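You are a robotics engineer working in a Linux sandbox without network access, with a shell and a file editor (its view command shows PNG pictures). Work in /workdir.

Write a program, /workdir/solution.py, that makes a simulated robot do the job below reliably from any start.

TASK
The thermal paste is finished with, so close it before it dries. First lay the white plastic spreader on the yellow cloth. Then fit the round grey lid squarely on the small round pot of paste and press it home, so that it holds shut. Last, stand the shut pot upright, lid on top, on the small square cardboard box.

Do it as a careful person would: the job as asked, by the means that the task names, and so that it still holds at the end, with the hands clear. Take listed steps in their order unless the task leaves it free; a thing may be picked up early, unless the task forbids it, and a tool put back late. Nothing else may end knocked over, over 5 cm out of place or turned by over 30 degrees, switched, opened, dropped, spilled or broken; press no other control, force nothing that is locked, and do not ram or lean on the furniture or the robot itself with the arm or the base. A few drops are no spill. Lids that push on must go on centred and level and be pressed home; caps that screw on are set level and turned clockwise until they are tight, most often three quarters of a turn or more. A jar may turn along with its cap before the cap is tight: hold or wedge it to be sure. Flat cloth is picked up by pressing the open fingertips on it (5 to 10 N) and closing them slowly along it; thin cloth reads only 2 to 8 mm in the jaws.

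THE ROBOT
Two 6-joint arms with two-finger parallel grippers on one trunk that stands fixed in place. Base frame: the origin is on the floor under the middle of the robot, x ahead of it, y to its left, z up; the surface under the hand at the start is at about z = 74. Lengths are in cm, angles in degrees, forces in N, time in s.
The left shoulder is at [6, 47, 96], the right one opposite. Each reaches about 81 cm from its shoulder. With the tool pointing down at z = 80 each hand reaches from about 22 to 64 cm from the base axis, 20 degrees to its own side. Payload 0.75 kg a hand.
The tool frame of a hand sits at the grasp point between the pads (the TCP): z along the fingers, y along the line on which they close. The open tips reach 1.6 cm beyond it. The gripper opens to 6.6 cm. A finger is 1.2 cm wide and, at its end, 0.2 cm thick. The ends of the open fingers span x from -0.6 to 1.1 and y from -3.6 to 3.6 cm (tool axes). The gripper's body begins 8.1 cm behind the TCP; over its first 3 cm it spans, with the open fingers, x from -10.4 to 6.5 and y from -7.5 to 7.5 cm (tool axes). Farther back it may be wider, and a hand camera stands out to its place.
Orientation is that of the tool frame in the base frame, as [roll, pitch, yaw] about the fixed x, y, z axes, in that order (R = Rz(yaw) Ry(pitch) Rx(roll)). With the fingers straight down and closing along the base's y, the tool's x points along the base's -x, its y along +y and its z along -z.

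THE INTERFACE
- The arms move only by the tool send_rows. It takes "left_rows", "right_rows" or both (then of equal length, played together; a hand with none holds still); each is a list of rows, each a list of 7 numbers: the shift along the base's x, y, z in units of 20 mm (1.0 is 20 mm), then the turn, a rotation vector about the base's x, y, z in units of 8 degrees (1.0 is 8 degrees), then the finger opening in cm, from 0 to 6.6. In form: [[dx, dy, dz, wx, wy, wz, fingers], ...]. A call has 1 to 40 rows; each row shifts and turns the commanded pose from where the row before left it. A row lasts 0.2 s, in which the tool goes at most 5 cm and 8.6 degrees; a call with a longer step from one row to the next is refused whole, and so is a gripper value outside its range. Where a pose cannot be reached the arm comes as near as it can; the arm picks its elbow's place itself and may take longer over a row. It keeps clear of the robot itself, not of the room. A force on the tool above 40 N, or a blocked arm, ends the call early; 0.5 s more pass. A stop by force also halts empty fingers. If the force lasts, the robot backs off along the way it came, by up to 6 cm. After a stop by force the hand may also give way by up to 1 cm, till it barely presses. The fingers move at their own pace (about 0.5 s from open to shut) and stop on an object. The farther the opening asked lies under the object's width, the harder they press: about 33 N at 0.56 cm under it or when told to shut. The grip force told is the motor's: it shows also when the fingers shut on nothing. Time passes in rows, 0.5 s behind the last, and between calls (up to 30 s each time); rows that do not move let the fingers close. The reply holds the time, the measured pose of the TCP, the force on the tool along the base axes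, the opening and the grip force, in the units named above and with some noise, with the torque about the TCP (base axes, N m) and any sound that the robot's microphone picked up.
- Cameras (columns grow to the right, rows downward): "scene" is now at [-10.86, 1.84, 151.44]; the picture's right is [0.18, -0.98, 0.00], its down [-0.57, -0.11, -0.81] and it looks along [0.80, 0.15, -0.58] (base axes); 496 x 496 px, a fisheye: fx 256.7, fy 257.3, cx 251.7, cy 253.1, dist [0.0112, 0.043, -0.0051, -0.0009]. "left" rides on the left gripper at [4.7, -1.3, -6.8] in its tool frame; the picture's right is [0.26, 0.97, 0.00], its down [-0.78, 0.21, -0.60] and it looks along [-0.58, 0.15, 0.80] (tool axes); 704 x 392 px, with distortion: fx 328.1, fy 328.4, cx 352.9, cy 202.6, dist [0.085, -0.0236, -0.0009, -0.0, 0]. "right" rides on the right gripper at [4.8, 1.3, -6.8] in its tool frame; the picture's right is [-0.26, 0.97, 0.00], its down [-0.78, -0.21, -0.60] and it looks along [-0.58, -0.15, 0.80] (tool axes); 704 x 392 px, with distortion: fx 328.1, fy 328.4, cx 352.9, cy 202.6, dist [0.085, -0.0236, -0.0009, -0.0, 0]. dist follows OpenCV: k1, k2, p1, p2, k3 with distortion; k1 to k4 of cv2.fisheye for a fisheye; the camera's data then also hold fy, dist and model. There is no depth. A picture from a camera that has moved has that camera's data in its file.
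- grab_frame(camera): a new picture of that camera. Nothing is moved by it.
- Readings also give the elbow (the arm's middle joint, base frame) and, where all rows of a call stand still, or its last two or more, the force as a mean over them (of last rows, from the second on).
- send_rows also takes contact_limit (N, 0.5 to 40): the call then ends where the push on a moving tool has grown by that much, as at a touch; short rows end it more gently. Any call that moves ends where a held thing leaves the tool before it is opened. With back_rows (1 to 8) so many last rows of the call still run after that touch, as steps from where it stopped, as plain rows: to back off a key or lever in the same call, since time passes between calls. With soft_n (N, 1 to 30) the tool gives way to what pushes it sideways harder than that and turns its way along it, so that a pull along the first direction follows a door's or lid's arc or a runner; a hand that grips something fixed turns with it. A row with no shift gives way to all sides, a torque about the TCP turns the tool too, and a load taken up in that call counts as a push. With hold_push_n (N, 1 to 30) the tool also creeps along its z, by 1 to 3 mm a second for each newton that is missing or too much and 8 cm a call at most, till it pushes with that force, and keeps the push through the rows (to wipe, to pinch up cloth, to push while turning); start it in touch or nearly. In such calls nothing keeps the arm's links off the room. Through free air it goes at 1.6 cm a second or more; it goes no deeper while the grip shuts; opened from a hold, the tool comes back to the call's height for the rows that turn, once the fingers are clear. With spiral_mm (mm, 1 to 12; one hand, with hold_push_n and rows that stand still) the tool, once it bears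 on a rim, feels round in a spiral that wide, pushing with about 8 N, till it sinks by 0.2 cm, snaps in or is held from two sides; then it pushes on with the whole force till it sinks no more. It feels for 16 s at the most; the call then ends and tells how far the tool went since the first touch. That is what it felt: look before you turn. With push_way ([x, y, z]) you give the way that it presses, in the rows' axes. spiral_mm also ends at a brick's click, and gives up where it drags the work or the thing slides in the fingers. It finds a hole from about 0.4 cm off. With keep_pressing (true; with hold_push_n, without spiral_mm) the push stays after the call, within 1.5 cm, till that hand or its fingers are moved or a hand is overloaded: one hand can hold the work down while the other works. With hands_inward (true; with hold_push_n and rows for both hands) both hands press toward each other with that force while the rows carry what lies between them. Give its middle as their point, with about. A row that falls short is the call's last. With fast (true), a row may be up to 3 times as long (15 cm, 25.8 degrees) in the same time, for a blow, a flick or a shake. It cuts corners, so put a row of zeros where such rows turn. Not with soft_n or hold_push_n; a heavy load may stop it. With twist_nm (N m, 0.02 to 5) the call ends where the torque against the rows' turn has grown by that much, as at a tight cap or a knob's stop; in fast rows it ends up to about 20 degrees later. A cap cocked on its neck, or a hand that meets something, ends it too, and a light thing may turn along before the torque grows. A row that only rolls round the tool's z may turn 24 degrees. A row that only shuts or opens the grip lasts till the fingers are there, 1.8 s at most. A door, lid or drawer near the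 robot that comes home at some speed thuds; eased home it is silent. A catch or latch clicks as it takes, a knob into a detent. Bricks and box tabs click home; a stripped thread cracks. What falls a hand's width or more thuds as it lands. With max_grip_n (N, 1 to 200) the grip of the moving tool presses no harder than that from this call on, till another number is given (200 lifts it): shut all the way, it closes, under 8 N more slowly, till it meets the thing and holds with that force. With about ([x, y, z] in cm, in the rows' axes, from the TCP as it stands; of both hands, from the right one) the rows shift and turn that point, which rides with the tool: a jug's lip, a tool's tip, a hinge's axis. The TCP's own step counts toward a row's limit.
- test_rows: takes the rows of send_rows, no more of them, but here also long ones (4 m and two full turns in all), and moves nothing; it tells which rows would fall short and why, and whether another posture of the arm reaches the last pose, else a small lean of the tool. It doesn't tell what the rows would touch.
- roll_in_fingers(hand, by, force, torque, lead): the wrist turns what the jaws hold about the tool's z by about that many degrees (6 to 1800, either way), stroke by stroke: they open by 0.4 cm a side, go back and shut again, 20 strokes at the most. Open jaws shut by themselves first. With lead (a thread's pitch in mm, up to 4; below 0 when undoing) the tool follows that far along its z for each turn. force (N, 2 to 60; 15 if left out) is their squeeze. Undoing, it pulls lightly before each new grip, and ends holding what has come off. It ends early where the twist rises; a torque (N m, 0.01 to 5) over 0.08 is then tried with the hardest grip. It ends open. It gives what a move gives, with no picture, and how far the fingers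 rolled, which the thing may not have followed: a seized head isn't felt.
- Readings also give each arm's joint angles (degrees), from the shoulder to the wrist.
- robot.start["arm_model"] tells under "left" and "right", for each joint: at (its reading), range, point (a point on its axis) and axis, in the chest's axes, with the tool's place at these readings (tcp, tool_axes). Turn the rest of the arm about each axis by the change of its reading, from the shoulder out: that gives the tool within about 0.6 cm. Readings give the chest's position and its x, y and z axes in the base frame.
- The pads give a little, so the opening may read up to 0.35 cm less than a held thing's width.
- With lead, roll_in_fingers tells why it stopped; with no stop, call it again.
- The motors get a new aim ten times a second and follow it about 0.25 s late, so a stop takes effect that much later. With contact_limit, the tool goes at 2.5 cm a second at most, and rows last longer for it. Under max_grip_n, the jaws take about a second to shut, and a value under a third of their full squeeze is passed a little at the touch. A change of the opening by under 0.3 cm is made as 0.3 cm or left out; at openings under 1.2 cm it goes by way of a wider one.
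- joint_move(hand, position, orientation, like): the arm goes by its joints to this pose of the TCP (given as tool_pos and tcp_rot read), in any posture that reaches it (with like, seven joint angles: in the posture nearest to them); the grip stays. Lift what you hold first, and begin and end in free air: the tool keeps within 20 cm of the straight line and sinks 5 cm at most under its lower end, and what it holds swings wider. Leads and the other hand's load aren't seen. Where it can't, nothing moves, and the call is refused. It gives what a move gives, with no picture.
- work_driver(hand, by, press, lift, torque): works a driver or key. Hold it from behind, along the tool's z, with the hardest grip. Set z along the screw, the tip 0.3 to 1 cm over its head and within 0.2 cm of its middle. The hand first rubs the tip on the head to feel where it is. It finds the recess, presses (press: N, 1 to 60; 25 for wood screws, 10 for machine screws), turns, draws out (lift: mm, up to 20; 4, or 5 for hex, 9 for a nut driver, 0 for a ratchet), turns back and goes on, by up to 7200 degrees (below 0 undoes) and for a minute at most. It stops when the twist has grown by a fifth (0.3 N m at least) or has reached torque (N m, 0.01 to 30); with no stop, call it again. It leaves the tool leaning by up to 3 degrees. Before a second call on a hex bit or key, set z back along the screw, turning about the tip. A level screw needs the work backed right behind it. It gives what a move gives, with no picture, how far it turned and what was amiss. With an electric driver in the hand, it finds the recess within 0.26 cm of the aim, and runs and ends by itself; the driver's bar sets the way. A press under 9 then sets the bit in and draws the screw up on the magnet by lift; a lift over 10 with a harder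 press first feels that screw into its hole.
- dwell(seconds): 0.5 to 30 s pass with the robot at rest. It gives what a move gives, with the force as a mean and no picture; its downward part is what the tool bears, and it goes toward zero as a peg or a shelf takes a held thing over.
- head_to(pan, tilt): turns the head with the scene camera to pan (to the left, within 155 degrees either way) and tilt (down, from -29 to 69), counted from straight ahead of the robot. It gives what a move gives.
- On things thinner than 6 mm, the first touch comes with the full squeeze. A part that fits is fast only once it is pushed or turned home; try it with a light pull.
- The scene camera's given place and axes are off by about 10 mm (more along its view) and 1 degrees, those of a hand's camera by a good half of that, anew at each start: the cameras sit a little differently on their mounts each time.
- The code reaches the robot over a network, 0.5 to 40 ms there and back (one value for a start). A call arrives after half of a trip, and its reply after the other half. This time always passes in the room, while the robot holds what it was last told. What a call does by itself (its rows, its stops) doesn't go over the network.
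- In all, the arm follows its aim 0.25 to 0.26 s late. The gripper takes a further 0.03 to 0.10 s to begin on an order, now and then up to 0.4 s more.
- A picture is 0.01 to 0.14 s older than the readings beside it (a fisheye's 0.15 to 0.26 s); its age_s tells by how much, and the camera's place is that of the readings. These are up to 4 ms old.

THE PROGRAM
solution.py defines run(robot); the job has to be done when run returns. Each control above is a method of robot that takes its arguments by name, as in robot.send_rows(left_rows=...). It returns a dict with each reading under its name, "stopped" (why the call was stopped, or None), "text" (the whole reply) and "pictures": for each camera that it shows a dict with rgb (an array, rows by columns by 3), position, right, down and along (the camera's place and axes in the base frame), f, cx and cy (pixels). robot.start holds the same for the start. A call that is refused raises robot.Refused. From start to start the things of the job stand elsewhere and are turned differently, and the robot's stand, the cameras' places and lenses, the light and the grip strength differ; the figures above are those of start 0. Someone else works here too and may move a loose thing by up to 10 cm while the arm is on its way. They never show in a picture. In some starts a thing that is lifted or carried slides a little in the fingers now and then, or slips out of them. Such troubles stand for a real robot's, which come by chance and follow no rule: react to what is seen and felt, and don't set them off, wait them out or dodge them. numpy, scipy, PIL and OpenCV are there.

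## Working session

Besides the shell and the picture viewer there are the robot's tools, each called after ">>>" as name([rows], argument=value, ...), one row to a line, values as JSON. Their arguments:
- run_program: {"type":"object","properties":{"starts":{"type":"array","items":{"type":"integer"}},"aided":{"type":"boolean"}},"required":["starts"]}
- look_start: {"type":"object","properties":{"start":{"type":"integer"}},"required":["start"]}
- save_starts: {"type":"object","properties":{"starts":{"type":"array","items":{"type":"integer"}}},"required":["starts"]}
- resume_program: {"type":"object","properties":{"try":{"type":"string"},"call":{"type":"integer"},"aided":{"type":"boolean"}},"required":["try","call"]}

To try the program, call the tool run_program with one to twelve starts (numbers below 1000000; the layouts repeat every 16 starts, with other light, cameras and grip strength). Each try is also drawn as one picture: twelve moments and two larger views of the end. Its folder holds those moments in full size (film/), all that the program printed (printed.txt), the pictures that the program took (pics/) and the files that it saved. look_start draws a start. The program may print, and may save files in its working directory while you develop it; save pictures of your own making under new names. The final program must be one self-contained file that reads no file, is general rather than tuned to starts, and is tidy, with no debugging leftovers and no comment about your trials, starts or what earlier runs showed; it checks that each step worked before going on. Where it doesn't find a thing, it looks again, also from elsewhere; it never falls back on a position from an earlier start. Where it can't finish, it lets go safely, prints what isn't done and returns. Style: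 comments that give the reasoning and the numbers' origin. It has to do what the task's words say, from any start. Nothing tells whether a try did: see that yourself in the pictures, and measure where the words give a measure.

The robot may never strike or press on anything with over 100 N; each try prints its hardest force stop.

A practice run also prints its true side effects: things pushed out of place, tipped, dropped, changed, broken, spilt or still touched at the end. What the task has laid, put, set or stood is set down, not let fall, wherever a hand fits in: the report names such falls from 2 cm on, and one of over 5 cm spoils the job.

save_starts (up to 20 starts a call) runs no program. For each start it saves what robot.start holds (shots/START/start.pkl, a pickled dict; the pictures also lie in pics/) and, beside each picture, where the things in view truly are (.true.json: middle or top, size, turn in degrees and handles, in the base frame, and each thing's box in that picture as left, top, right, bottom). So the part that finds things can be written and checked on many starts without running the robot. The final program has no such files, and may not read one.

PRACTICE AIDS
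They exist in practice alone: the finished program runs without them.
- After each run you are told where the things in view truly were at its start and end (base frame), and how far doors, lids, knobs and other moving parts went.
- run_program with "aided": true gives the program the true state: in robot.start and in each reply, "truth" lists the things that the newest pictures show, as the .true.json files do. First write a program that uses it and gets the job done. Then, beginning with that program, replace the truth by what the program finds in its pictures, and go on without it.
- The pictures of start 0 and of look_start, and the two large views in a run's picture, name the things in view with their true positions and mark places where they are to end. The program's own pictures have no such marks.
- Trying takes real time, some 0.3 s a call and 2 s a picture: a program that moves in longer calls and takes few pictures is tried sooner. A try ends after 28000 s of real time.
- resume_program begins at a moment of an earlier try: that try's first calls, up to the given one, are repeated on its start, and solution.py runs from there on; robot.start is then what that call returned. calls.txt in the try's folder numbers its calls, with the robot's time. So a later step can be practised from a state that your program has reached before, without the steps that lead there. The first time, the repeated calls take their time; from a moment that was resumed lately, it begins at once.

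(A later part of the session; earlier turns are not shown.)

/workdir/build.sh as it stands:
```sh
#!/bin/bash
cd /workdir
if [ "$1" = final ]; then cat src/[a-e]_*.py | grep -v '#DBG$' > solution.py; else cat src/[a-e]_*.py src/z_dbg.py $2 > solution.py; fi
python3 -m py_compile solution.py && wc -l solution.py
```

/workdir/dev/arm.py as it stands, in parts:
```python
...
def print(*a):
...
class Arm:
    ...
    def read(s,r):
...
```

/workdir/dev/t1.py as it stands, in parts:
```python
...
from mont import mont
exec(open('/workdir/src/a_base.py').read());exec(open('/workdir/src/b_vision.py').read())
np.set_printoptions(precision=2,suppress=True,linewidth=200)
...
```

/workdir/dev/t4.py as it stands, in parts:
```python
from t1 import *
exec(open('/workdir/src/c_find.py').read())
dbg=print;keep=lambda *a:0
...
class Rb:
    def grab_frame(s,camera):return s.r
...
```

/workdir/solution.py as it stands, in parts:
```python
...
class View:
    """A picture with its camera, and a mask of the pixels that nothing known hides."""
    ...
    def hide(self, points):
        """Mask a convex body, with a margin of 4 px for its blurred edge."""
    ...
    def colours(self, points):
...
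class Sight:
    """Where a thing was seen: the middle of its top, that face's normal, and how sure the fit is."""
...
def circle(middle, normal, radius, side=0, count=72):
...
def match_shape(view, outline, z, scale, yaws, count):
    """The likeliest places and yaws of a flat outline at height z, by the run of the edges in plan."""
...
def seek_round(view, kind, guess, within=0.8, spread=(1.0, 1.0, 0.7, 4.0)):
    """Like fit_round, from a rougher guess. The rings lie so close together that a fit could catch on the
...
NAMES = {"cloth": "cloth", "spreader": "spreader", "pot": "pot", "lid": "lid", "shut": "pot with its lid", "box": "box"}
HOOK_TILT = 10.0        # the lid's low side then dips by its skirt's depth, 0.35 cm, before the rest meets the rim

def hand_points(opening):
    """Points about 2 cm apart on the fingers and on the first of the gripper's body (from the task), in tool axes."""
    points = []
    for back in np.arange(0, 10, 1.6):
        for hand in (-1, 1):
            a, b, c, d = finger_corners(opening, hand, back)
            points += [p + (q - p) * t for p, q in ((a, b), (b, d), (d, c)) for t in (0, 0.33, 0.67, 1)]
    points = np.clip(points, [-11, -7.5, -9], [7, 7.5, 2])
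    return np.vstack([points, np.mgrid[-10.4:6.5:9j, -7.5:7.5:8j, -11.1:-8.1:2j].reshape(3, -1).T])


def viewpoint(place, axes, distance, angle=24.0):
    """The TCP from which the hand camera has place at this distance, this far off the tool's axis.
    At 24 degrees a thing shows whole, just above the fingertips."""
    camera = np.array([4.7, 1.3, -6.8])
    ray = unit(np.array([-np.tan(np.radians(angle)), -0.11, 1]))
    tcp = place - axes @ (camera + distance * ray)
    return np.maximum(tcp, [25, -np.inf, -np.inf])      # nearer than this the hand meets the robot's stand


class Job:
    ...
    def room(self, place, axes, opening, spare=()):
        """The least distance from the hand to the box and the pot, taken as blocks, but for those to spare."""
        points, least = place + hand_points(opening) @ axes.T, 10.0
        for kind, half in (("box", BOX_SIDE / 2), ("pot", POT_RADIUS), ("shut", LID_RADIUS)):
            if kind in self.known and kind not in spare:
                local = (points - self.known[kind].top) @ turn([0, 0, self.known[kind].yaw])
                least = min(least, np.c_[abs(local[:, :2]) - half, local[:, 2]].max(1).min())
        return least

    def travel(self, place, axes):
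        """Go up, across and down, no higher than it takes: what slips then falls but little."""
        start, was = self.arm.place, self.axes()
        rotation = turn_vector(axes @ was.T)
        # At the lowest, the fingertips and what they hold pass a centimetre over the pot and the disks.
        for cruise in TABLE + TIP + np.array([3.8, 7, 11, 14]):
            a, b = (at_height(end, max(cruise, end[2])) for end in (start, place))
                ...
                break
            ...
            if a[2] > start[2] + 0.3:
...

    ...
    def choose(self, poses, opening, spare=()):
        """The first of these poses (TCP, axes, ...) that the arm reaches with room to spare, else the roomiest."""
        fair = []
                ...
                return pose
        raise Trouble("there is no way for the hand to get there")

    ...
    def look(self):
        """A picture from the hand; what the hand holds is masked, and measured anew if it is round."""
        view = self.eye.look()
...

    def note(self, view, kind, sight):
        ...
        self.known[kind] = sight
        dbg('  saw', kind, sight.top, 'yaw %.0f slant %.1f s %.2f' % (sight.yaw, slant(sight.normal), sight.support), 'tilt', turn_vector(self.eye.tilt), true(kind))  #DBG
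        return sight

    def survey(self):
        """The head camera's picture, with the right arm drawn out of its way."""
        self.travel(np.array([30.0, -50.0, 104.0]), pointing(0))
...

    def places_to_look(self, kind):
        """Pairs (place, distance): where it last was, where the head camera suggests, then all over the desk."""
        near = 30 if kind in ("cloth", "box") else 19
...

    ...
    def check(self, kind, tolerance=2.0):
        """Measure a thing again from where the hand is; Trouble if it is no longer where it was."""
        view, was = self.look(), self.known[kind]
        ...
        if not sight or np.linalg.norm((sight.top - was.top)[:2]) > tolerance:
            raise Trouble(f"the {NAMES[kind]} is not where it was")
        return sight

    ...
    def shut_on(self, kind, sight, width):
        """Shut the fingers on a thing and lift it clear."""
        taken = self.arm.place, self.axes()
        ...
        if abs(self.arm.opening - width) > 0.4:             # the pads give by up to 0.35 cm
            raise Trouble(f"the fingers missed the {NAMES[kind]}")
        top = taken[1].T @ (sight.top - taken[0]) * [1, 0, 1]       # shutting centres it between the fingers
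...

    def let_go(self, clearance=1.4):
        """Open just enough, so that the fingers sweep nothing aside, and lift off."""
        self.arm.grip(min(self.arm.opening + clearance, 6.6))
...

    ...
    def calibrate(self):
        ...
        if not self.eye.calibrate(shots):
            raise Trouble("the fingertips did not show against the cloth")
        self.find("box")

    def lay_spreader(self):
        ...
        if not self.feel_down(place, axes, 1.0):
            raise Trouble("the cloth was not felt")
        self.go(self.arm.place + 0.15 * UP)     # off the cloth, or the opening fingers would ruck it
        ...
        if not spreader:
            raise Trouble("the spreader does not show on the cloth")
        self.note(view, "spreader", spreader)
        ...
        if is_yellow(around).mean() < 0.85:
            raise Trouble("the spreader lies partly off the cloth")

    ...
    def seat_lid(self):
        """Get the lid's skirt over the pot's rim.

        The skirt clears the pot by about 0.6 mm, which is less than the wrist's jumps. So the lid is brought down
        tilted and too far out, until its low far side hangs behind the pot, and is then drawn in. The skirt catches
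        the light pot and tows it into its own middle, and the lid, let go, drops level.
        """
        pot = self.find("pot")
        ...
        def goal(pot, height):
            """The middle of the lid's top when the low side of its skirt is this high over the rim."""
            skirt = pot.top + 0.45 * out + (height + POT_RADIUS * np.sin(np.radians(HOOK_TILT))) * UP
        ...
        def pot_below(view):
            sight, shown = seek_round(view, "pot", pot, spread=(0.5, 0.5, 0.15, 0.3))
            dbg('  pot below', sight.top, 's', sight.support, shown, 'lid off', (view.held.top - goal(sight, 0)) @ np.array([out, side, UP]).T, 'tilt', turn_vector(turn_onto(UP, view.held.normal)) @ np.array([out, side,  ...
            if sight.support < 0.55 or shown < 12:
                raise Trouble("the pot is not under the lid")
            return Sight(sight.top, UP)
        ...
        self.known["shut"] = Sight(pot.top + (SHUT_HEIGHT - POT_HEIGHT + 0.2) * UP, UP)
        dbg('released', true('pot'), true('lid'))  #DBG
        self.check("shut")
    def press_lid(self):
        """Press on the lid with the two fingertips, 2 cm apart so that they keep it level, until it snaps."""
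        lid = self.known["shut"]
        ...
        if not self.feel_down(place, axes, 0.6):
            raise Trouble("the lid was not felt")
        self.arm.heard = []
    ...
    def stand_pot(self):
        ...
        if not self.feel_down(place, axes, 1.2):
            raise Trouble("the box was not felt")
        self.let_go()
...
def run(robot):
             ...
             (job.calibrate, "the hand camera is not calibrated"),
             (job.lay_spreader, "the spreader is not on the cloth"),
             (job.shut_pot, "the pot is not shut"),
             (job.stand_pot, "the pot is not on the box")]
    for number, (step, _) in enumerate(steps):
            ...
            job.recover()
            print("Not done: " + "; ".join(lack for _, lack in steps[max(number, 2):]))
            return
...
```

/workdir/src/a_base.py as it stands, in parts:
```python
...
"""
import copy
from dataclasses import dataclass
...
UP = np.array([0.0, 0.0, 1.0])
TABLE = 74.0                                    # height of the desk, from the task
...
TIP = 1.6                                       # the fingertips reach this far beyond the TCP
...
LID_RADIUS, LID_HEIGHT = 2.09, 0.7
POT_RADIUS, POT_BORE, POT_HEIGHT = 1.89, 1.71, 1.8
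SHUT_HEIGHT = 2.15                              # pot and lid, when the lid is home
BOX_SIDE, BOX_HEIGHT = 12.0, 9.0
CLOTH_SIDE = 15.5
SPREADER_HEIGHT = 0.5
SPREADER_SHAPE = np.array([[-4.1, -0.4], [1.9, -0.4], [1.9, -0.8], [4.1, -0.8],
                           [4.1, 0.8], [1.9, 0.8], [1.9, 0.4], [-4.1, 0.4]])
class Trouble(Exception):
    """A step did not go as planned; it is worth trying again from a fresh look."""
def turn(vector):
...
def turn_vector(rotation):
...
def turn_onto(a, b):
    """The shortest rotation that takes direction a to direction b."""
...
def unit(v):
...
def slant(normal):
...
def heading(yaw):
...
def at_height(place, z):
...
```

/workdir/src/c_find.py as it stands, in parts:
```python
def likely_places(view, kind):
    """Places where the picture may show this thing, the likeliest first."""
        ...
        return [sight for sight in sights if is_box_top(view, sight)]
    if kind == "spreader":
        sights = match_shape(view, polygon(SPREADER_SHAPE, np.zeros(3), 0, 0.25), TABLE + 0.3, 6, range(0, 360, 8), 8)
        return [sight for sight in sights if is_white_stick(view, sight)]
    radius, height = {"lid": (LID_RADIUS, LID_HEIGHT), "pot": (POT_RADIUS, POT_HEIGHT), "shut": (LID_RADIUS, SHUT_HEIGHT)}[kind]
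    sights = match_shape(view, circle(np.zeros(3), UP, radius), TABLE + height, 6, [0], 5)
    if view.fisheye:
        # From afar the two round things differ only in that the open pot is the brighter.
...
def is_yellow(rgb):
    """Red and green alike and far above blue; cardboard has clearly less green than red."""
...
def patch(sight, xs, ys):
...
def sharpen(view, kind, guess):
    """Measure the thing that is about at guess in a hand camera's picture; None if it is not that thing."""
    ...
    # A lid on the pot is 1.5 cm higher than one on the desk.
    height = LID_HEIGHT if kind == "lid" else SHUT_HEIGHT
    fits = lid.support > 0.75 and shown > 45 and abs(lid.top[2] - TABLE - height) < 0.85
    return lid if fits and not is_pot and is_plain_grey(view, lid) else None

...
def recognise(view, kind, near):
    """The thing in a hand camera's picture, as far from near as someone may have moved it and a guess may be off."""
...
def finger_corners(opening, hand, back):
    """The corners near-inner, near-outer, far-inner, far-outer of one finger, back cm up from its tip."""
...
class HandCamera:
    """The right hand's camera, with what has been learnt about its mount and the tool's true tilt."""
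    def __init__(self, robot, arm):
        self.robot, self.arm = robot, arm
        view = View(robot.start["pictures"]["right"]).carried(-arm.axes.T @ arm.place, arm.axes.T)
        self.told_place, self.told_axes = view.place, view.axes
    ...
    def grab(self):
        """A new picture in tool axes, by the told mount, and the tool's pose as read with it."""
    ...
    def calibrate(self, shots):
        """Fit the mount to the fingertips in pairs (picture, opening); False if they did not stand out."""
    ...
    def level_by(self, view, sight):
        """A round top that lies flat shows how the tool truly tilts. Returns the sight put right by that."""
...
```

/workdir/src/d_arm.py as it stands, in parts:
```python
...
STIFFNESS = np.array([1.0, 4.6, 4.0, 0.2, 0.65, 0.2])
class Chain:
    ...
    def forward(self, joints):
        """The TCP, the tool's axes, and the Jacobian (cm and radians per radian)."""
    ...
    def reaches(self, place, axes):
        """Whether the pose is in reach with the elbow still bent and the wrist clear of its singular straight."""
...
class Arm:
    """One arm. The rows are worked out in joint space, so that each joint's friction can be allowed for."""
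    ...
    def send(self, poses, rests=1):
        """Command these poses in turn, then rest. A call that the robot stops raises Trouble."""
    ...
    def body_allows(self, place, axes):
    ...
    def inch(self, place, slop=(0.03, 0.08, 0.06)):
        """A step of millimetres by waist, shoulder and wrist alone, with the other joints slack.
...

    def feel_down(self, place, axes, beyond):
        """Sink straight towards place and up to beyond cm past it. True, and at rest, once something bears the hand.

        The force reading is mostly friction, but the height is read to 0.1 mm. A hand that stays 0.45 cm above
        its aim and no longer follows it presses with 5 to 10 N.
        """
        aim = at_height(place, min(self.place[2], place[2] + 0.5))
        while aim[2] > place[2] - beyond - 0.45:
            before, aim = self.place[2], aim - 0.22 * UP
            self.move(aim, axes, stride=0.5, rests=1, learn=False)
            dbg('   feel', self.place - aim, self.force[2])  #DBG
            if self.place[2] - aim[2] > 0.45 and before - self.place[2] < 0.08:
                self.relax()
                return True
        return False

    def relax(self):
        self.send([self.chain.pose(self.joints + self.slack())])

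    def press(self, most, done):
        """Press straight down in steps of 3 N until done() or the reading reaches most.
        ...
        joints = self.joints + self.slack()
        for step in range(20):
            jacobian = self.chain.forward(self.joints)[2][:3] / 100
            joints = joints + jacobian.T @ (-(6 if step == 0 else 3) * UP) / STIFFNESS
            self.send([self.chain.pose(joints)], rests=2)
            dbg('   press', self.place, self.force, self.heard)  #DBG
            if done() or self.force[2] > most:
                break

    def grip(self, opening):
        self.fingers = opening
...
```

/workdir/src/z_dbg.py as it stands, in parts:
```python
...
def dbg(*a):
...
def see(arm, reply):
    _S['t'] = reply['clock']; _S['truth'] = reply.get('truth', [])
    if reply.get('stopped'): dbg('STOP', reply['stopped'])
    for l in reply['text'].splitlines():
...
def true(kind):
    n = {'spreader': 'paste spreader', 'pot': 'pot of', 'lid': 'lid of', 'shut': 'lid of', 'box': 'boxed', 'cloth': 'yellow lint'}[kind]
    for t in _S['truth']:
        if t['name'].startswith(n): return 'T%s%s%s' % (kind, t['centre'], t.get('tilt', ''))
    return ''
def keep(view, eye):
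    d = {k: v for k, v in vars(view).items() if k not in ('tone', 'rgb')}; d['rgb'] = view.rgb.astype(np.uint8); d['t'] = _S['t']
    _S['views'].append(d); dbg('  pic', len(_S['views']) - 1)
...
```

View /workdir/start0/pics/000_scene.png

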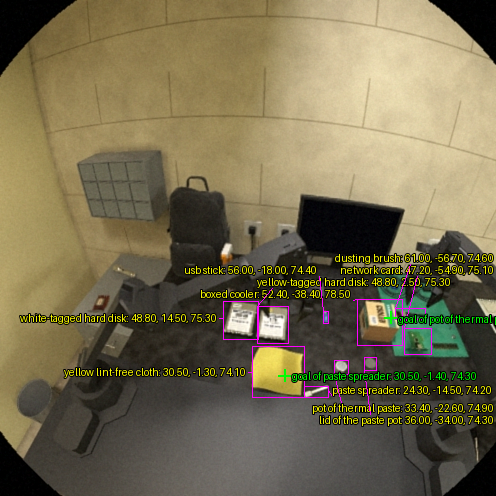

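```bash
cd /workdir && cp -r src dev/src_v1 && python3 - <<'EOF'
import re
p='src/a_base.py'; s=open(p).read()
s=s.replace('''SPREADER_HEIGHT = 0.5
''','''# The round things, and how high their tops stand over the desk. "shut" is the pot with the lid on it.
ROUND = {"lid": LID_HEIGHT, "pot": POT_HEIGHT, "shut": SHUT_HEIGHT, "stood": BOX_HEIGHT + SHUT_HEIGHT}
''')
open(p,'w').write(s)

p='src/c_find.py'; s=open(p).read()
s=s.replace('''    radius, height = {"lid": (LID_RADIUS, LID_HEIGHT), "pot": (POT_RADIUS, POT_HEIGHT), "shut": (LID_RADIUS, SHUT_HEIGHT)}[kind]
    sights = match_shape(view, circle(np.zeros(3), UP, radius), TABLE + height, 6, [0], 5)
''','''    rim = circle(np.zeros(3), UP, POT_RADIUS if kind == "pot" else LID_RADIUS)
    sights = match_shape(view, rim, TABLE + ROUND[kind], 6, [0], 5)
''')
s=s.replace('''    height = LID_HEIGHT if kind == "lid" else SHUT_HEIGHT
    fits = lid.support > 0.75 and shown > 45 and abs(lid.top[2] - TABLE - height) < 0.85
''','''    fits = lid.support > 0.75 and shown > 45 and abs(lid.top[2] - TABLE - ROUND[kind]) < (1.5 if kind == "stood" else 0.85)
''')
open(p,'w').write(s)

p='src/d_arm.py'; s=open(p).read()
a=s.index('    def feel_down'); b=s.index('    def relax')
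s=s[:a]+'''    def feel_down(self, place, axes, beyond):
        """Sink straight towards place and up to beyond cm past it. True, and at rest, once something bears the hand.

        The force reading is mostly friction, but the height is read to 0.1 mm. The arm gives about 20 N for each
        cm, so a hand that has fallen 0.33 cm further behind its aim than it was presses with some 7 N.
        """
        aim, least_lag = at_height(place, min(self.place[2], place[2] + 0.5)), 0.2
        while aim[2] > place[2] - beyond - 0.5:
            before, aim = self.place[2], aim - 0.19 * UP
            self.move(aim, axes, stride=0.5, rests=1, learn=False)
            lag = self.place[2] - aim[2]
            least_lag = min(least_lag, max(lag, -0.05))
            dbg('   feel', self.place - aim, 'z', self.place[2], self.force[2])  #DBG
            if lag - least_lag > 0.33 and before - self.place[2] < 0.08:
                self.relax()
                return True
        return False

'''+s[b:]
s=s.replace('''        for step in range(20):
            jacobian = self.chain.forward(self.joints)[2][:3] / 100
            joints = joints + jacobian.T @ (-(6 if step == 0 else 3) * UP) / STIFFNESS
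            self.send([self.chain.pose(joints)], rests=2)
            dbg('   press', self.place, self.force, self.heard)  #DBG
            if done() or self.force[2] > most:
                break
''','''        for step in range(20):
            if done() or self.force[2] > most:
                break
            jacobian = self.chain.forward(self.joints)[2][:3] / 100
            joints = joints + jacobian.T @ (-(9 if step == 0 else 3) * UP) / STIFFNESS
            self.send([self.chain.pose(joints)], rests=2)
            dbg('   press', self.place, self.force, self.heard)  #DBG
        self.relax()
''')
open(p,'w').write(s)
EOF
cat > src/e_job.py <<'EOF'
# ---------------------------------------------------------------------------------------------- the job

NAMES = {"cloth": "cloth", "spreader": "spreader", "box": "box", "lid": "lid", "pot": "pot", "shut": "pot", "stood": "pot"}
POTS = ("pot", "shut", "stood")         # the ways in which the pot may be met
HOOK_TILT = 10.0        # the lid's low side then dips by its skirt's depth, 0.35 cm, before the rest meets the rim
HOOK_OUT = 0.45         # how far out the lid comes down: more than the wrist's largest jump, 0.3 cm
HOOK_DEPTH = 0.4
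HOOK_TOW = 0.4          # how far the skirt tows the pot, which draws it into line sideways too


def hand_points(opening):
    """Points about 2 cm apart on the fingers and on the first of the gripper's body (from the task), in tool axes."""
    points = []
    for back in np.arange(0, 10, 1.6):
        for hand in (-1, 1):
            a, b, c, d = finger_corners(opening, hand, back)
            points += [p + (q - p) * t for p, q in ((a, b), (b, d), (d, c)) for t in (0, 0.33, 0.67, 1)]
    points = np.clip(points, [-11, -7.5, -9], [7, 7.5, 2])
    return np.vstack([points, np.mgrid[-10.4:6.5:9j, -7.5:7.5:8j, -11.1:-8.1:2j].reshape(3, -1).T])


def viewpoint(place, axes, distance, angle=24.0):
    """The TCP from which the hand camera has place at this distance, this far off the tool's axis.
    At 24 degrees a thing shows whole, just above the fingertips."""
    camera = np.array([4.7, 1.3, -6.8])
    ray = unit(np.array([-np.tan(np.radians(angle)), -0.11, 1]))
    tcp = place - axes @ (camera + distance * ray)
    return np.maximum(tcp, [25, -np.inf, -np.inf])      # nearer than this the hand meets the robot's stand


def round_grasp(sight, axes, depth):
    """The TCP that has the middle of the lid's wall on the tool's axis and the tips depth cm under the lid's top."""
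    wall = sight.top - LID_HEIGHT / 2 * sight.normal
    return wall + axes[:, 2] * ((depth - LID_HEIGHT / 2) / -axes[2, 2] - TIP)


@dataclass
class Hold:
    """What the fingers hold. Its top and normal are in tool axes; origin is the pose in which it was taken."""
    kind: str
    top: np.ndarray
    normal: np.ndarray
    yaw: float
    width: float
    lean: float
    origin: tuple


class Job:
    def __init__(self, robot):
        self.robot, self.arm = robot, Arm(robot, "right")
        self.eye = HandCamera(robot, self.arm)
        self.scene = None                       # the head camera's latest picture
        self.known = {}                         # the latest Sight of each thing that is not in the hand
        self.held = None
        self.ready = self.laid = self.pressed = self.snapped = self.stood = False

    # ---- getting about

    def axes(self):
        return self.eye.tilt @ self.arm.axes

    def go(self, place, axes=None, **how):
        self.arm.move(place, self.arm.axes if axes is None else self.eye.tilt.T @ axes, **how)

    def feel_down(self, place, axes, beyond):
        return self.arm.feel_down(place, self.eye.tilt.T @ axes, beyond)

    def room(self, place, axes, opening, spare=()):
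        """The least distance from the hand to the box and the pot, taken as blocks, but for those to spare."""
        points, least = place + hand_points(opening) @ axes.T, 10.0
        for kind, half in (("box", BOX_SIDE / 2), *((kind, LID_RADIUS) for kind in POTS)):
            if kind in self.known and kind not in spare:
                local = (points - self.known[kind].top) @ turn([0, 0, self.known[kind].yaw])
                least = min(least, np.c_[abs(local[:, :2]) - half, local[:, 2]].max(1).min())
        return least

    def travel(self, place, axes):
        """Go up, across and down, no higher than it takes: what slips then falls but little."""
        start, was = self.arm.place, self.axes()
        rotation = turn_vector(axes @ was.T)
        # At the lowest, the fingertips and what they hold pass a centimetre over the pot and the disks.
        for cruise in TABLE + TIP + np.array([3.8, 7, 11.5, 14]):
            a, b = (at_height(end, max(cruise, end[2])) for end in (start, place))
            way = [(a + t * (b - a), turn(t * rotation) @ was) for t in np.linspace(0, 1, 12)]
            if "box" in self.known and min(self.room(*pose, self.arm.opening) for pose in way) > 1.5:
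                break
        if np.linalg.norm((place - start)[:2]) > 2.5 or np.linalg.norm(rotation) > 20:
            if a[2] > start[2] + 0.3:
                self.go(a, stride=1.5, rests=0)
            if b[2] > place[2] + 0.3:
                self.go(b, axes, rests=0)
        self.go(place, axes, stride=2.0 if self.held else 3.0)

    def rise(self, height):
        self.go(self.arm.place + height * UP, stride=1.0)

    def choose(self, poses, opening, spare=()):
        """The first of these poses (TCP, axes, ...) that the arm reaches with room to spare, else the roomiest."""
        fair = []
        for pose in poses:
            if all(self.arm.chain.reaches(pose[0] + up * UP, pose[1]) for up in (0, 3)):
                room = min(self.room(pose[0] + up * UP, pose[1], opening, spare) for up in (0, 3, 6))
                # The stand is tried a little nearer and lower, for what later looks may still change.
                if room > 0.4 and self.arm.body_allows(pose[0] - [0.6, 0, 0.2], pose[1]):
                    fair.append((room, pose))
                    if room > 1.5:
                        break
        if not fair:
            raise Trouble("there is no way for the hand to get there")
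        room, pose = max(fair, key=lambda entry: entry[0])
        dbg('choose', pose[0], turn_vector(pose[1] @ pointing(0).T), pose[2:], 'room', room)  #DBG
        return pose

    # ---- looking

    def look(self):
        """A picture from the hand; what the hand holds is masked, and measured anew if it is round."""
        view, held = self.eye.look(), self.held
        if held:
            top, normal = view.tcp + view.tool @ held.top, view.tool @ held.normal
            if held.kind == "spreader":
                yaw = np.degrees(np.arctan2(-view.tool[0, 1], view.tool[1, 1]))
                view.hide(np.vstack([patch(Sight(top + up * UP, UP, yaw), [-5, 5], [-1.2, 1.2]) for up in (-0.7, 0.3)]))
                return view
            sight, shown = seek_round(view, "lid", Sight(top, normal), spread=(0.5, 0.5, 0.5, 10.0))
            dbg('  held', held.kind, view.tool.T @ (sight.top - view.tcp), 'normal', sight.normal, 's', sight.support, shown, 'w', self.arm.opening, true('lid'))  #DBG
            if sight.support > 0.5:
                top, normal = sight.top, sight.normal
                held.top, held.normal = view.tool.T @ (top - view.tcp), view.tool.T @ normal
            view.held = Sight(top, normal)
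            view.hide(np.vstack([circle(top - depth * normal, normal, LID_RADIUS)[:, :3] for depth in (0, ROUND[held.kind])]))
        return view

    def note(self, view, kind, sight):
        if kind in ("lid", "pot"):
            sight = self.eye.level_by(view, sight)
        if kind in POTS:
            self.known = {other: seen for other, seen in self.known.items() if other not in POTS}
        self.known[kind] = sight
        dbg('  saw', kind, sight.top, 'yaw %.0f slant %.1f s %.2f' % (sight.yaw, slant(sight.normal), sight.support), 'tilt', turn_vector(self.eye.tilt), true(kind))  #DBG
        return sight

    def survey(self):
        """The head camera's picture, with the right arm drawn out of its way."""
        self.travel(np.array([30.0, -50.0, 104.0]), pointing(0))
        self.robot.head_to(pan=-15, tilt=55)
        self.robot.dwell(seconds=0.5)           # the fisheye's picture is up to 0.26 s old
        self.scene = View(self.robot.grab_frame(camera="scene")["pictures"]["scene"])
        keep(self.scene, None)  #DBG

    def places_to_look(self, kinds):
        """Pairs (place, distance): where it last was, where the head camera suggests, then all over the desk."""
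        near = 30 if kinds[0] in ("cloth", "box") else 19
        last = [self.known[kind] for kind in kinds if kind in self.known] or likely_places(self.scene, kinds[0])
        for sight in last[:1]:
            yield sight.top, near
            yield sight.top, near + 11
        self.survey()
        for kind in kinds:
            for sight in likely_places(self.scene, kind)[:2]:
                yield sight.top, near
        for x, y in ((35, -30), (35, -14), (35, 2), (50, -5), (52, -22), (52, -38), (66, -22), (66, -38)):
            yield np.array([x, y, TABLE + BOX_HEIGHT * ("box" in kinds)], float), 32

    def find(self, *kinds):
        """Look for a thing, which may be met as any of these kinds, until the hand camera shows it."""
        for place, distance in self.places_to_look(kinds):
            # What the hand holds fills the picture's middle, so the search then uses its top.
            poses = [(viewpoint(place, axes, distance, 12 if self.held else 24), axes)
                     for axes in (pointing(bearing(place), lean) for lean in (0, 10, 20, 30, 40, 50))]
            poses = [pose for pose in poses if self.arm.chain.reaches(*pose) and self.room(*pose, 6.6) > 2]
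            if poses:
                self.travel(*poses[0])
                view = self.look()
                for kind in kinds:
                    sight = recognise(view, kind, place)
                    if sight:
                        return self.note(view, kind, sight)
                dbg('  no', kinds, 'at', place, true(kinds[0]))  #DBG
        raise Trouble(f"the {NAMES[kinds[0]]} was not found")

    def check(self, kind, tolerance=1.5):
        """Measure a thing again from where the hand is; Trouble if it is no longer where it was."""
        view, was = self.look(), self.known[kind]
        sight = (kind != "cloth" and sharpen(view, kind, was)) or recognise(view, kind, was.top)
        if sight:
            sight = self.note(view, kind, sight)
        if not sight or np.linalg.norm((sight.top - was.top)[:2]) > tolerance:
            dbg('  check failed', kind, true(kind))  #DBG
            raise Trouble(f"the {NAMES[kind]} is not where it was")
        return sight

    # ---- taking and leaving

    def shut_on(self, kind, width, lean):
        """Shut the fingers on a thing and lift it clear."""
        sight, place, axes = self.known[kind], self.arm.place, self.axes()
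        self.arm.grip(0)
        dbg(' gripped', kind, self.arm.opening, self.arm.place, true(kind))  #DBG
        if abs(self.arm.opening - width) > 0.35:            # the pads give by up to 0.35 cm
            raise Trouble(f"the fingers missed the {NAMES[kind]}")
        top = axes.T @ (sight.top - place) * [1, 0, 1]      # shutting centres it between the fingers
        del self.known[kind]
        self.held = Hold("shut" if kind == "stood" else kind, top, axes.T @ sight.normal, 0.0, self.arm.opening, lean, (place, axes))
        self.rise(2.0)

    def let_go(self, kind):
        """Open just enough, so that the fingers sweep nothing aside, and lift off."""
        self.known[kind] = Sight(self.arm.place + self.axes() @ self.held.top, UP)
        self.held = None
        self.arm.grip(min(self.arm.opening + 1.4, 6.6))
        self.rise(3.0)
        self.arm.fingers = 6.6

    def recover(self):
        """After trouble: feel whether the hand still holds its thing, and lift it clear of whatever it touches."""
        self.arm.send([], rests=4)
        if self.held and self.arm.opening < self.held.width - 0.4:
            kind, self.held = self.held.kind, None
            self.known[kind] = Sight(at_height(self.arm.place, TABLE + ROUND.get(kind, 0.5)), UP)
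        if not self.held and self.arm.fingers == 0:
            self.arm.grip(min(self.arm.opening + 1.4, 6.6))
        if self.arm.place[2] < TABLE + BOX_HEIGHT + 5:
            self.rise(2.0)
        if not self.held:
            self.arm.grip(6.6)

    def put_back(self):
        """Set what the hand holds down where it came from."""
        place, axes = self.held.origin
        self.travel(place + 2.5 * UP, axes)
        self.feel_down(place + 1.5 * UP, axes, 3.0)
        self.let_go(self.held.kind)

    # ---- the steps

    def next_step(self):
        if self.held:
            return {"spreader": self.lay_spreader, "lid": self.seat_lid, "shut": self.stand_pot}[self.held.kind]
        if not self.ready:
            return self.prepare
        if not self.laid:
            return self.take_spreader
        return None if self.stood else self.tend_pot

    def prepare(self):
        """Clear the view, find the box, the only tall thing in the way, and calibrate the hand camera."""
        if self.scene is None:
            Arm(self.robot, "left").move(np.array([28.0, 38.0, 105.0]), pointing(0))
            self.survey()
        # The dark fingertips stand out against the cloth, which shows where the camera truly sits.
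        cloth = self.find("cloth")
        poses = [pointing(bearing(cloth.top), lean) for lean in (15, 25, 35, 5)]
        self.travel(*self.choose([(viewpoint(cloth.top, axes, 15, 31), axes) for axes in poses], 6.6))
        shots = []
        for opening in (4.4, 2.0):
            self.arm.grip(opening)
            shots.append((self.eye.grab()[0], self.arm.opening))
        self.arm.grip(6.6)
        if not self.eye.calibrate(shots):
            raise Trouble("the fingertips did not show against the cloth")
        self.find("box")
        self.ready = True

    def cloth_landing(self, lean, short):
        """The pose that lays the spreader so many cm short of the cloth's middle."""
        middle = self.known["cloth"].top
        return at_height(middle - short * heading(bearing(middle)), TABLE + 0.2 + TIP), pointing(bearing(middle), lean)

    def take_spreader(self):
        def grasp(sight, flip, lean, along):
            return sight.top + along * heading(sight.yaw) + (TIP - 0.3) * UP, pointing(sight.yaw + flip, lean)

        spreader = self.find("spreader")
        # It is laid with the lean that it was taken with, so that lean has to reach over the cloth.
        landings = {lean: self.cloth_landing(lean, 1) for lean in (10, 15, 0, 20, 30)}
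        leans = [lean for lean, (place, axes) in landings.items() if self.arm.chain.reaches(place + 3 * UP, axes)]
        # It balances 0.6 cm from its middle, towards the handle's end.
        ahead = 0 if np.cos(np.radians(spreader.yaw - bearing(spreader.top))) > 0 else 180
        ways = [(flip, lean, along) for along in (-0.6, 0.8, -2.0) for flip in (ahead, ahead + 180) for lean in leans]
        place, axes, way = self.choose([(*grasp(spreader, *way), way) for way in ways], 2.8)
        self.travel(place + 5 * UP, axes)
        self.go(grasp(self.check("spreader"), *way)[0] + 2 * UP, axes)
        place, axes = grasp(self.check("spreader"), *way)
        self.arm.grip(2.8)
        self.feel_down(place, axes, 1.0)
        if np.linalg.norm((place - self.known["cloth"].top)[:2]) < CLOTH_SIDE / 2:
            self.rise(0.15)                     # off the cloth, or it would be pinched up too
        self.shut_on("spreader", 0.7, way[1])

    def lay_spreader(self):
        place, axes = self.cloth_landing(self.held.lean, 7)
        self.travel(place + 6 * UP, axes)
        try:
            self.check("cloth", 3.0)
        except Trouble:
            self.find("cloth")
        place, axes = self.choose([self.cloth_landing(self.held.lean, short) for short in (0, 1, 2, 3)], 1.0)
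        self.travel(place + 2 * UP, axes)
        if not self.feel_down(place, axes, 1.0):
            raise Trouble("the cloth was not felt")
        self.rise(0.15)                         # off the cloth, or the opening fingers would ruck it
        self.let_go("spreader")
        self.travel(viewpoint(self.known["cloth"].top, axes, 24), axes)
        view = self.look()
        spreader = recognise(view, "spreader", self.known["cloth"].top)
        if not spreader:
            raise Trouble("the spreader does not show on the cloth")
        around = view.colours(patch(self.note(view, "spreader", spreader), np.linspace(-4.8, 4.8, 9), [-1.5, 1.5]))
        dbg('around', is_yellow(around).mean(), len(around), true('cloth'))  #DBG
        if is_yellow(around).mean() < 0.85:
            raise Trouble("the spreader lies partly off the cloth")
        self.laid = True

    def tend_pot(self):
        """Look at the pot and do what its state calls for."""
        sight = self.find(*POTS)
        if "pot" in self.known:
            self.pressed = self.snapped = False
            self.take_lid()
        elif "shut" in self.known and not self.pressed and slant(sight.normal) < 3:
            self.press_lid()
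        else:
            self.take_pot()

    def take_round(self, kind, leans, depth):
        """Take the lid, by itself or on the pot, with the fingertips depth cm under its top."""
        sight = self.known[kind]
        ways = [(pointing(bearing(sight.top) + yaw, lean), lean) for yaw in (0, 30, -30, 60, -60, 90, -90) for lean in leans]
        spare = [kind, "box"] if kind == "stood" else [kind]
        place, axes, lean = self.choose([(round_grasp(sight, axes, depth), axes, lean) for axes, lean in ways], 5.8, spare)
        self.travel(place + (depth + 2.5) * UP, axes)
        self.go(round_grasp(self.check(kind), axes, depth) + (depth + 0.5) * UP, axes)
        place = round_grasp(self.check(kind), axes, depth)
        self.arm.fingers = 5.8
        if kind == "lid":
            self.feel_down(place, axes, 0.6)
        else:
            self.go(place + 0.4 * UP, axes, stride=0.6)
            self.go(place, axes, stride=0.6)
            self.arm.relax()
        self.shut_on(kind, 2 * LID_RADIUS - 0.1, lean)

    def take_lid(self):
        # The pot's height is measured best from close by, while no lid hides it.
        axes = pointing(bearing(self.known["pot"].top), 5)
        self.travel(viewpoint(self.known["pot"].top, axes, 13), axes)
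        self.check("pot")
        self.find("lid")
        self.take_round("lid", (15, 10, 25), 0.6)

    def seat_lid(self):
        """Get the lid's skirt over the pot's rim.

        The skirt clears the pot by about 0.6 mm, which is less than the wrist's jumps. So the lid is brought down
        tilted and too far out, until its low far side hangs behind the pot, and is then drawn in. The skirt catches
        the light pot and tows it into its own middle, and the lid, let go, drops level.
        """
        pot = self.known.get("pot") or self.find("pot")
        self.look()
        out = heading(bearing(pot.top))
        side = np.cross(UP, out)
        tilted = turn(HOOK_TILT * side) @ UP

        def goal(height):
            """The middle of the lid's top when the low side of its skirt is this high over the rim."""
            skirt = pot.top + HOOK_OUT * out + (height + POT_RADIUS * np.sin(np.radians(HOOK_TILT))) * UP
            return skirt + LID_HEIGHT * tilted

        def look_below():
            view = self.look()
            sight, shown = seek_round(view, "pot", pot, spread=(0.5, 0.5, 0.15, 0.3))
            dbg('  pot below', sight.top, 's', sight.support, shown, 'lid off', (view.held.top - goal(0) + pot.top - sight.top) @ np.array([out, side, UP]).T, 'tilt', turn_vector(turn_onto(UP, view.held.normal)) @ np.array([out, side, UP]).T, true('pot'), true('lid'))  #DBG
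            if sight.support < 0.55 or shown < 12:
                raise Trouble("the pot is not under the lid")
            return view, Sight(sight.top, UP)

        try:
            for height, move in ((2.2, self.travel), (1.0, self.go)):
                axes = pointing(bearing(pot.top), 5)
                axes = turn_onto(axes @ self.held.normal, tilted) @ axes
                move(goal(height) - axes @ self.held.top, axes)
                view, pot = look_below()
        except Trouble:
            self.known.pop("pot", None)
            raise
        for height in (0.3, -HOOK_DEPTH):
            place = view.tcp + goal(height) - view.held.top
            for _ in range(8):
                self.arm.inch(np.maximum(place, [-np.inf, -np.inf, self.arm.place[2] - 0.3]))
                miss = place - self.arm.place
                if miss[2] > -0.07 and (height < 0 or abs(miss @ side) < 0.04 and abs(miss @ out) < 0.15):
                    break
            view, pot = look_below()
        place = self.arm.place - ((view.held.top - goal(0)) @ out + HOOK_OUT + HOOK_TOW) * out
        for _ in range(3):
            self.arm.inch(place, slop=(1, 1, 0.15))
            if (self.arm.place - place) @ out < 0.15:
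                break
        look_below()  #DBG
        self.known.pop("pot")
        self.let_go("shut")
        self.pressed = self.snapped = False
        dbg('released', true('pot'), true('lid'))  #DBG

    def press_lid(self):
        """Press on the lid with the two fingertips, 2 cm apart so that they keep it level, until it snaps."""
        lid = self.known["shut"]
        ways = [pointing(bearing(lid.top) + yaw, lean) for lean in (0, 8) for yaw in (0, 45, -45, 90, -90)]
        place, axes = self.choose([(lid.top - TIP * axes[:, 2], axes) for axes in ways], 2.0, ["shut"])
        self.travel(place + 2.5 * UP, axes)
        place = self.check("shut").top - TIP * axes[:, 2]
        self.arm.fingers = 2.0
        self.go(place + 0.8 * UP, axes)
        self.arm.heard.clear()
        if not self.feel_down(place, axes, 0.6):
            raise Trouble("the lid was not felt")

        def snapped():
            return any("snap" in line for line in self.arm.heard)

        # A lid takes up to 25 N, and friction adds up to 9 N to the reading; at 40 N the robot would stop.
        self.arm.press(35, snapped)
        self.pressed, self.snapped = True, snapped()
        self.rise(2.0)
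        self.arm.fingers = 6.6
        dbg('pressed', self.arm.heard, true('pot'), true('lid'))  #DBG

    def box_landing(self, short):
        """Where the lid's top comes when the pot stands so many cm short of the box's middle."""
        middle = self.known["box"].top
        return Sight(middle - short * heading(bearing(middle)) + SHUT_HEIGHT * UP, UP)

    def take_pot(self):
        """Lift the pot by its lid, which also tries whether the lid holds."""
        kind = "shut" if "shut" in self.known else "stood"
        pot = self.known[kind]
        # A lid that may have to be fitted again is taken by the fingers' very ends, which then stay over the rim.
        depth = SHUT_HEIGHT - 0.7 if self.snapped else 0.6

        def reaches_box(lean):
            axes = pointing(bearing(self.known["box"].top), lean)
            return self.arm.chain.reaches(round_grasp(self.box_landing(1.5), axes, depth) + 2.5 * UP, axes)

        # It stays upright if it is set down with the lean that it was taken with.
        least = next((lean for lean in range(0, 45, 5) if reaches_box(lean)), 45)
        self.take_round(kind, sorted(range(0, 45, 5), key=lambda lean: abs(lean - max(least, 10) - 1)), depth)
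        if kind == "shut":
            self.held.kind = "lid"
            view = self.look()
            below = Sight(pot.top - (SHUT_HEIGHT + 0.1 - POT_HEIGHT) * UP, UP)
            below, shown = seek_round(view, "pot", below, spread=(0.5, 0.5, 0.25, 0.3))
            dbg('  left behind?', below.top, below.support, shown, true('pot'), true('lid'))  #DBG
            if below.support > 0.7 and shown > 30:
                self.known["pot"] = Sight(below.top, UP)
                raise Trouble("the lid came off the pot")
            self.held.kind = "shut"

    def stand_pot(self):
        def landing(short, extra_lean):
            lid = self.box_landing(short)
            axes = pointing(bearing(lid.top), self.held.lean)
            axes = turn_onto(axes @ self.held.normal, UP) @ axes
            axes = turn(-extra_lean * np.cross(UP, heading(bearing(lid.top)))) @ axes
            return lid.top + POT_RADIUS * np.sin(np.radians(extra_lean)) * UP - axes @ self.held.top, axes

        # The pot stands wholly on the box up to 4 cm from its middle, and rights itself from a tilt of 15 degrees.
        ways = [(short, extra_lean) for extra_lean in (0, 5, 10, 15) for short in (0, 1, 2, 2.5)]
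        place, axes = self.choose([landing(*way) for way in ways], 4.2, spare=["box"])
        self.travel(place - 4 * heading(bearing(place)) + 3 * UP, axes)
        try:
            self.check("box")
        except Trouble:
            self.find("box")
        place, axes = self.choose([landing(*way) for way in ways], 4.2, spare=["box"])
        self.travel(place + 1.8 * UP, axes)
        if not self.feel_down(place + 0.3 * UP, axes, 1.5):
            raise Trouble("the box was not felt")
        dbg('on box', true('pot'), true('lid'))  #DBG
        self.let_go("stood")
        lid = self.find("stood")
        box = self.check("box")
        offset = (lid.top - box.top) @ turn([0, 0, box.yaw])
        dbg('final', offset, slant(lid.normal), lid.support, true('pot'), true('lid'), true('box'))  #DBG
        if abs(offset[:2]).max() > BOX_SIDE / 2 - POT_RADIUS or abs(offset[2] - SHUT_HEIGHT) > 0.8 or slant(lid.normal) > 8:
            raise Trouble("the pot does not stand squarely on the box")
        self.stood = True


def run(robot):
    job, troubles, tries = Job(robot), (Trouble, robot.Refused), {}
    while step := job.next_step():
        tries[step] = tries.get(step, 0) + 1
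        # The pot is tended three times when all goes well, and each other step is taken once.
        if tries[step] > (16 if step == job.tend_pot else 6):
            break
        try:
            dbg('==', step.__name__)  #DBG
            step()
        except troubles as trouble:
            print(f"Trying again, since {trouble}.")
            dbg('TROUBLE', trouble)  #DBG
            with suppress(*troubles):
                job.recover()
    if job.stood:
        print("Done.")
        return
    with suppress(*troubles):
        if job.held:
            job.put_back()
    lacks = [(job.laid, "the spreader is not on the cloth"), (job.snapped, "the pot is not shut"), (False, "the pot is not on the box")]
    print("Not done: " + "; ".join(lack for done, lack in lacks if not done) + ".")
EOF
sed -i 's/^import copy$/import copy\nfrom contextlib import suppress/' src/a_base.py
python3 - <<'EOF'
p='/workdir/src/z_dbg.py'; s=open(p).read()
s=s.replace("'shut': 'lid of',","'shut': 'lid of', 'stood': 'lid of',")
s=s.replace('''    if reply.get('stopped')''','''    for t in _S['truth']:
        o = _S.setdefault('last', {}).get(t['name']); _S['last'][t['name']] = t['centre']
        if o is not None and np.linalg.norm(np.subtract(o, t['centre'])) > 1.0 and (arm.opening > 4.5 or np.linalg.norm(np.subtract(t['centre'], arm.place)) > 4):
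            dbg('MOVED', t['name'], o, t['centre'], t.get('tilt'), 'tcp', arm.place)
    if reply.get('stopped')''')
open(p,'w').write(s)
EOF
./build.sh; grep -n SPREADER_HEIGHT solution.py
```

```text
1267 solution.py
```

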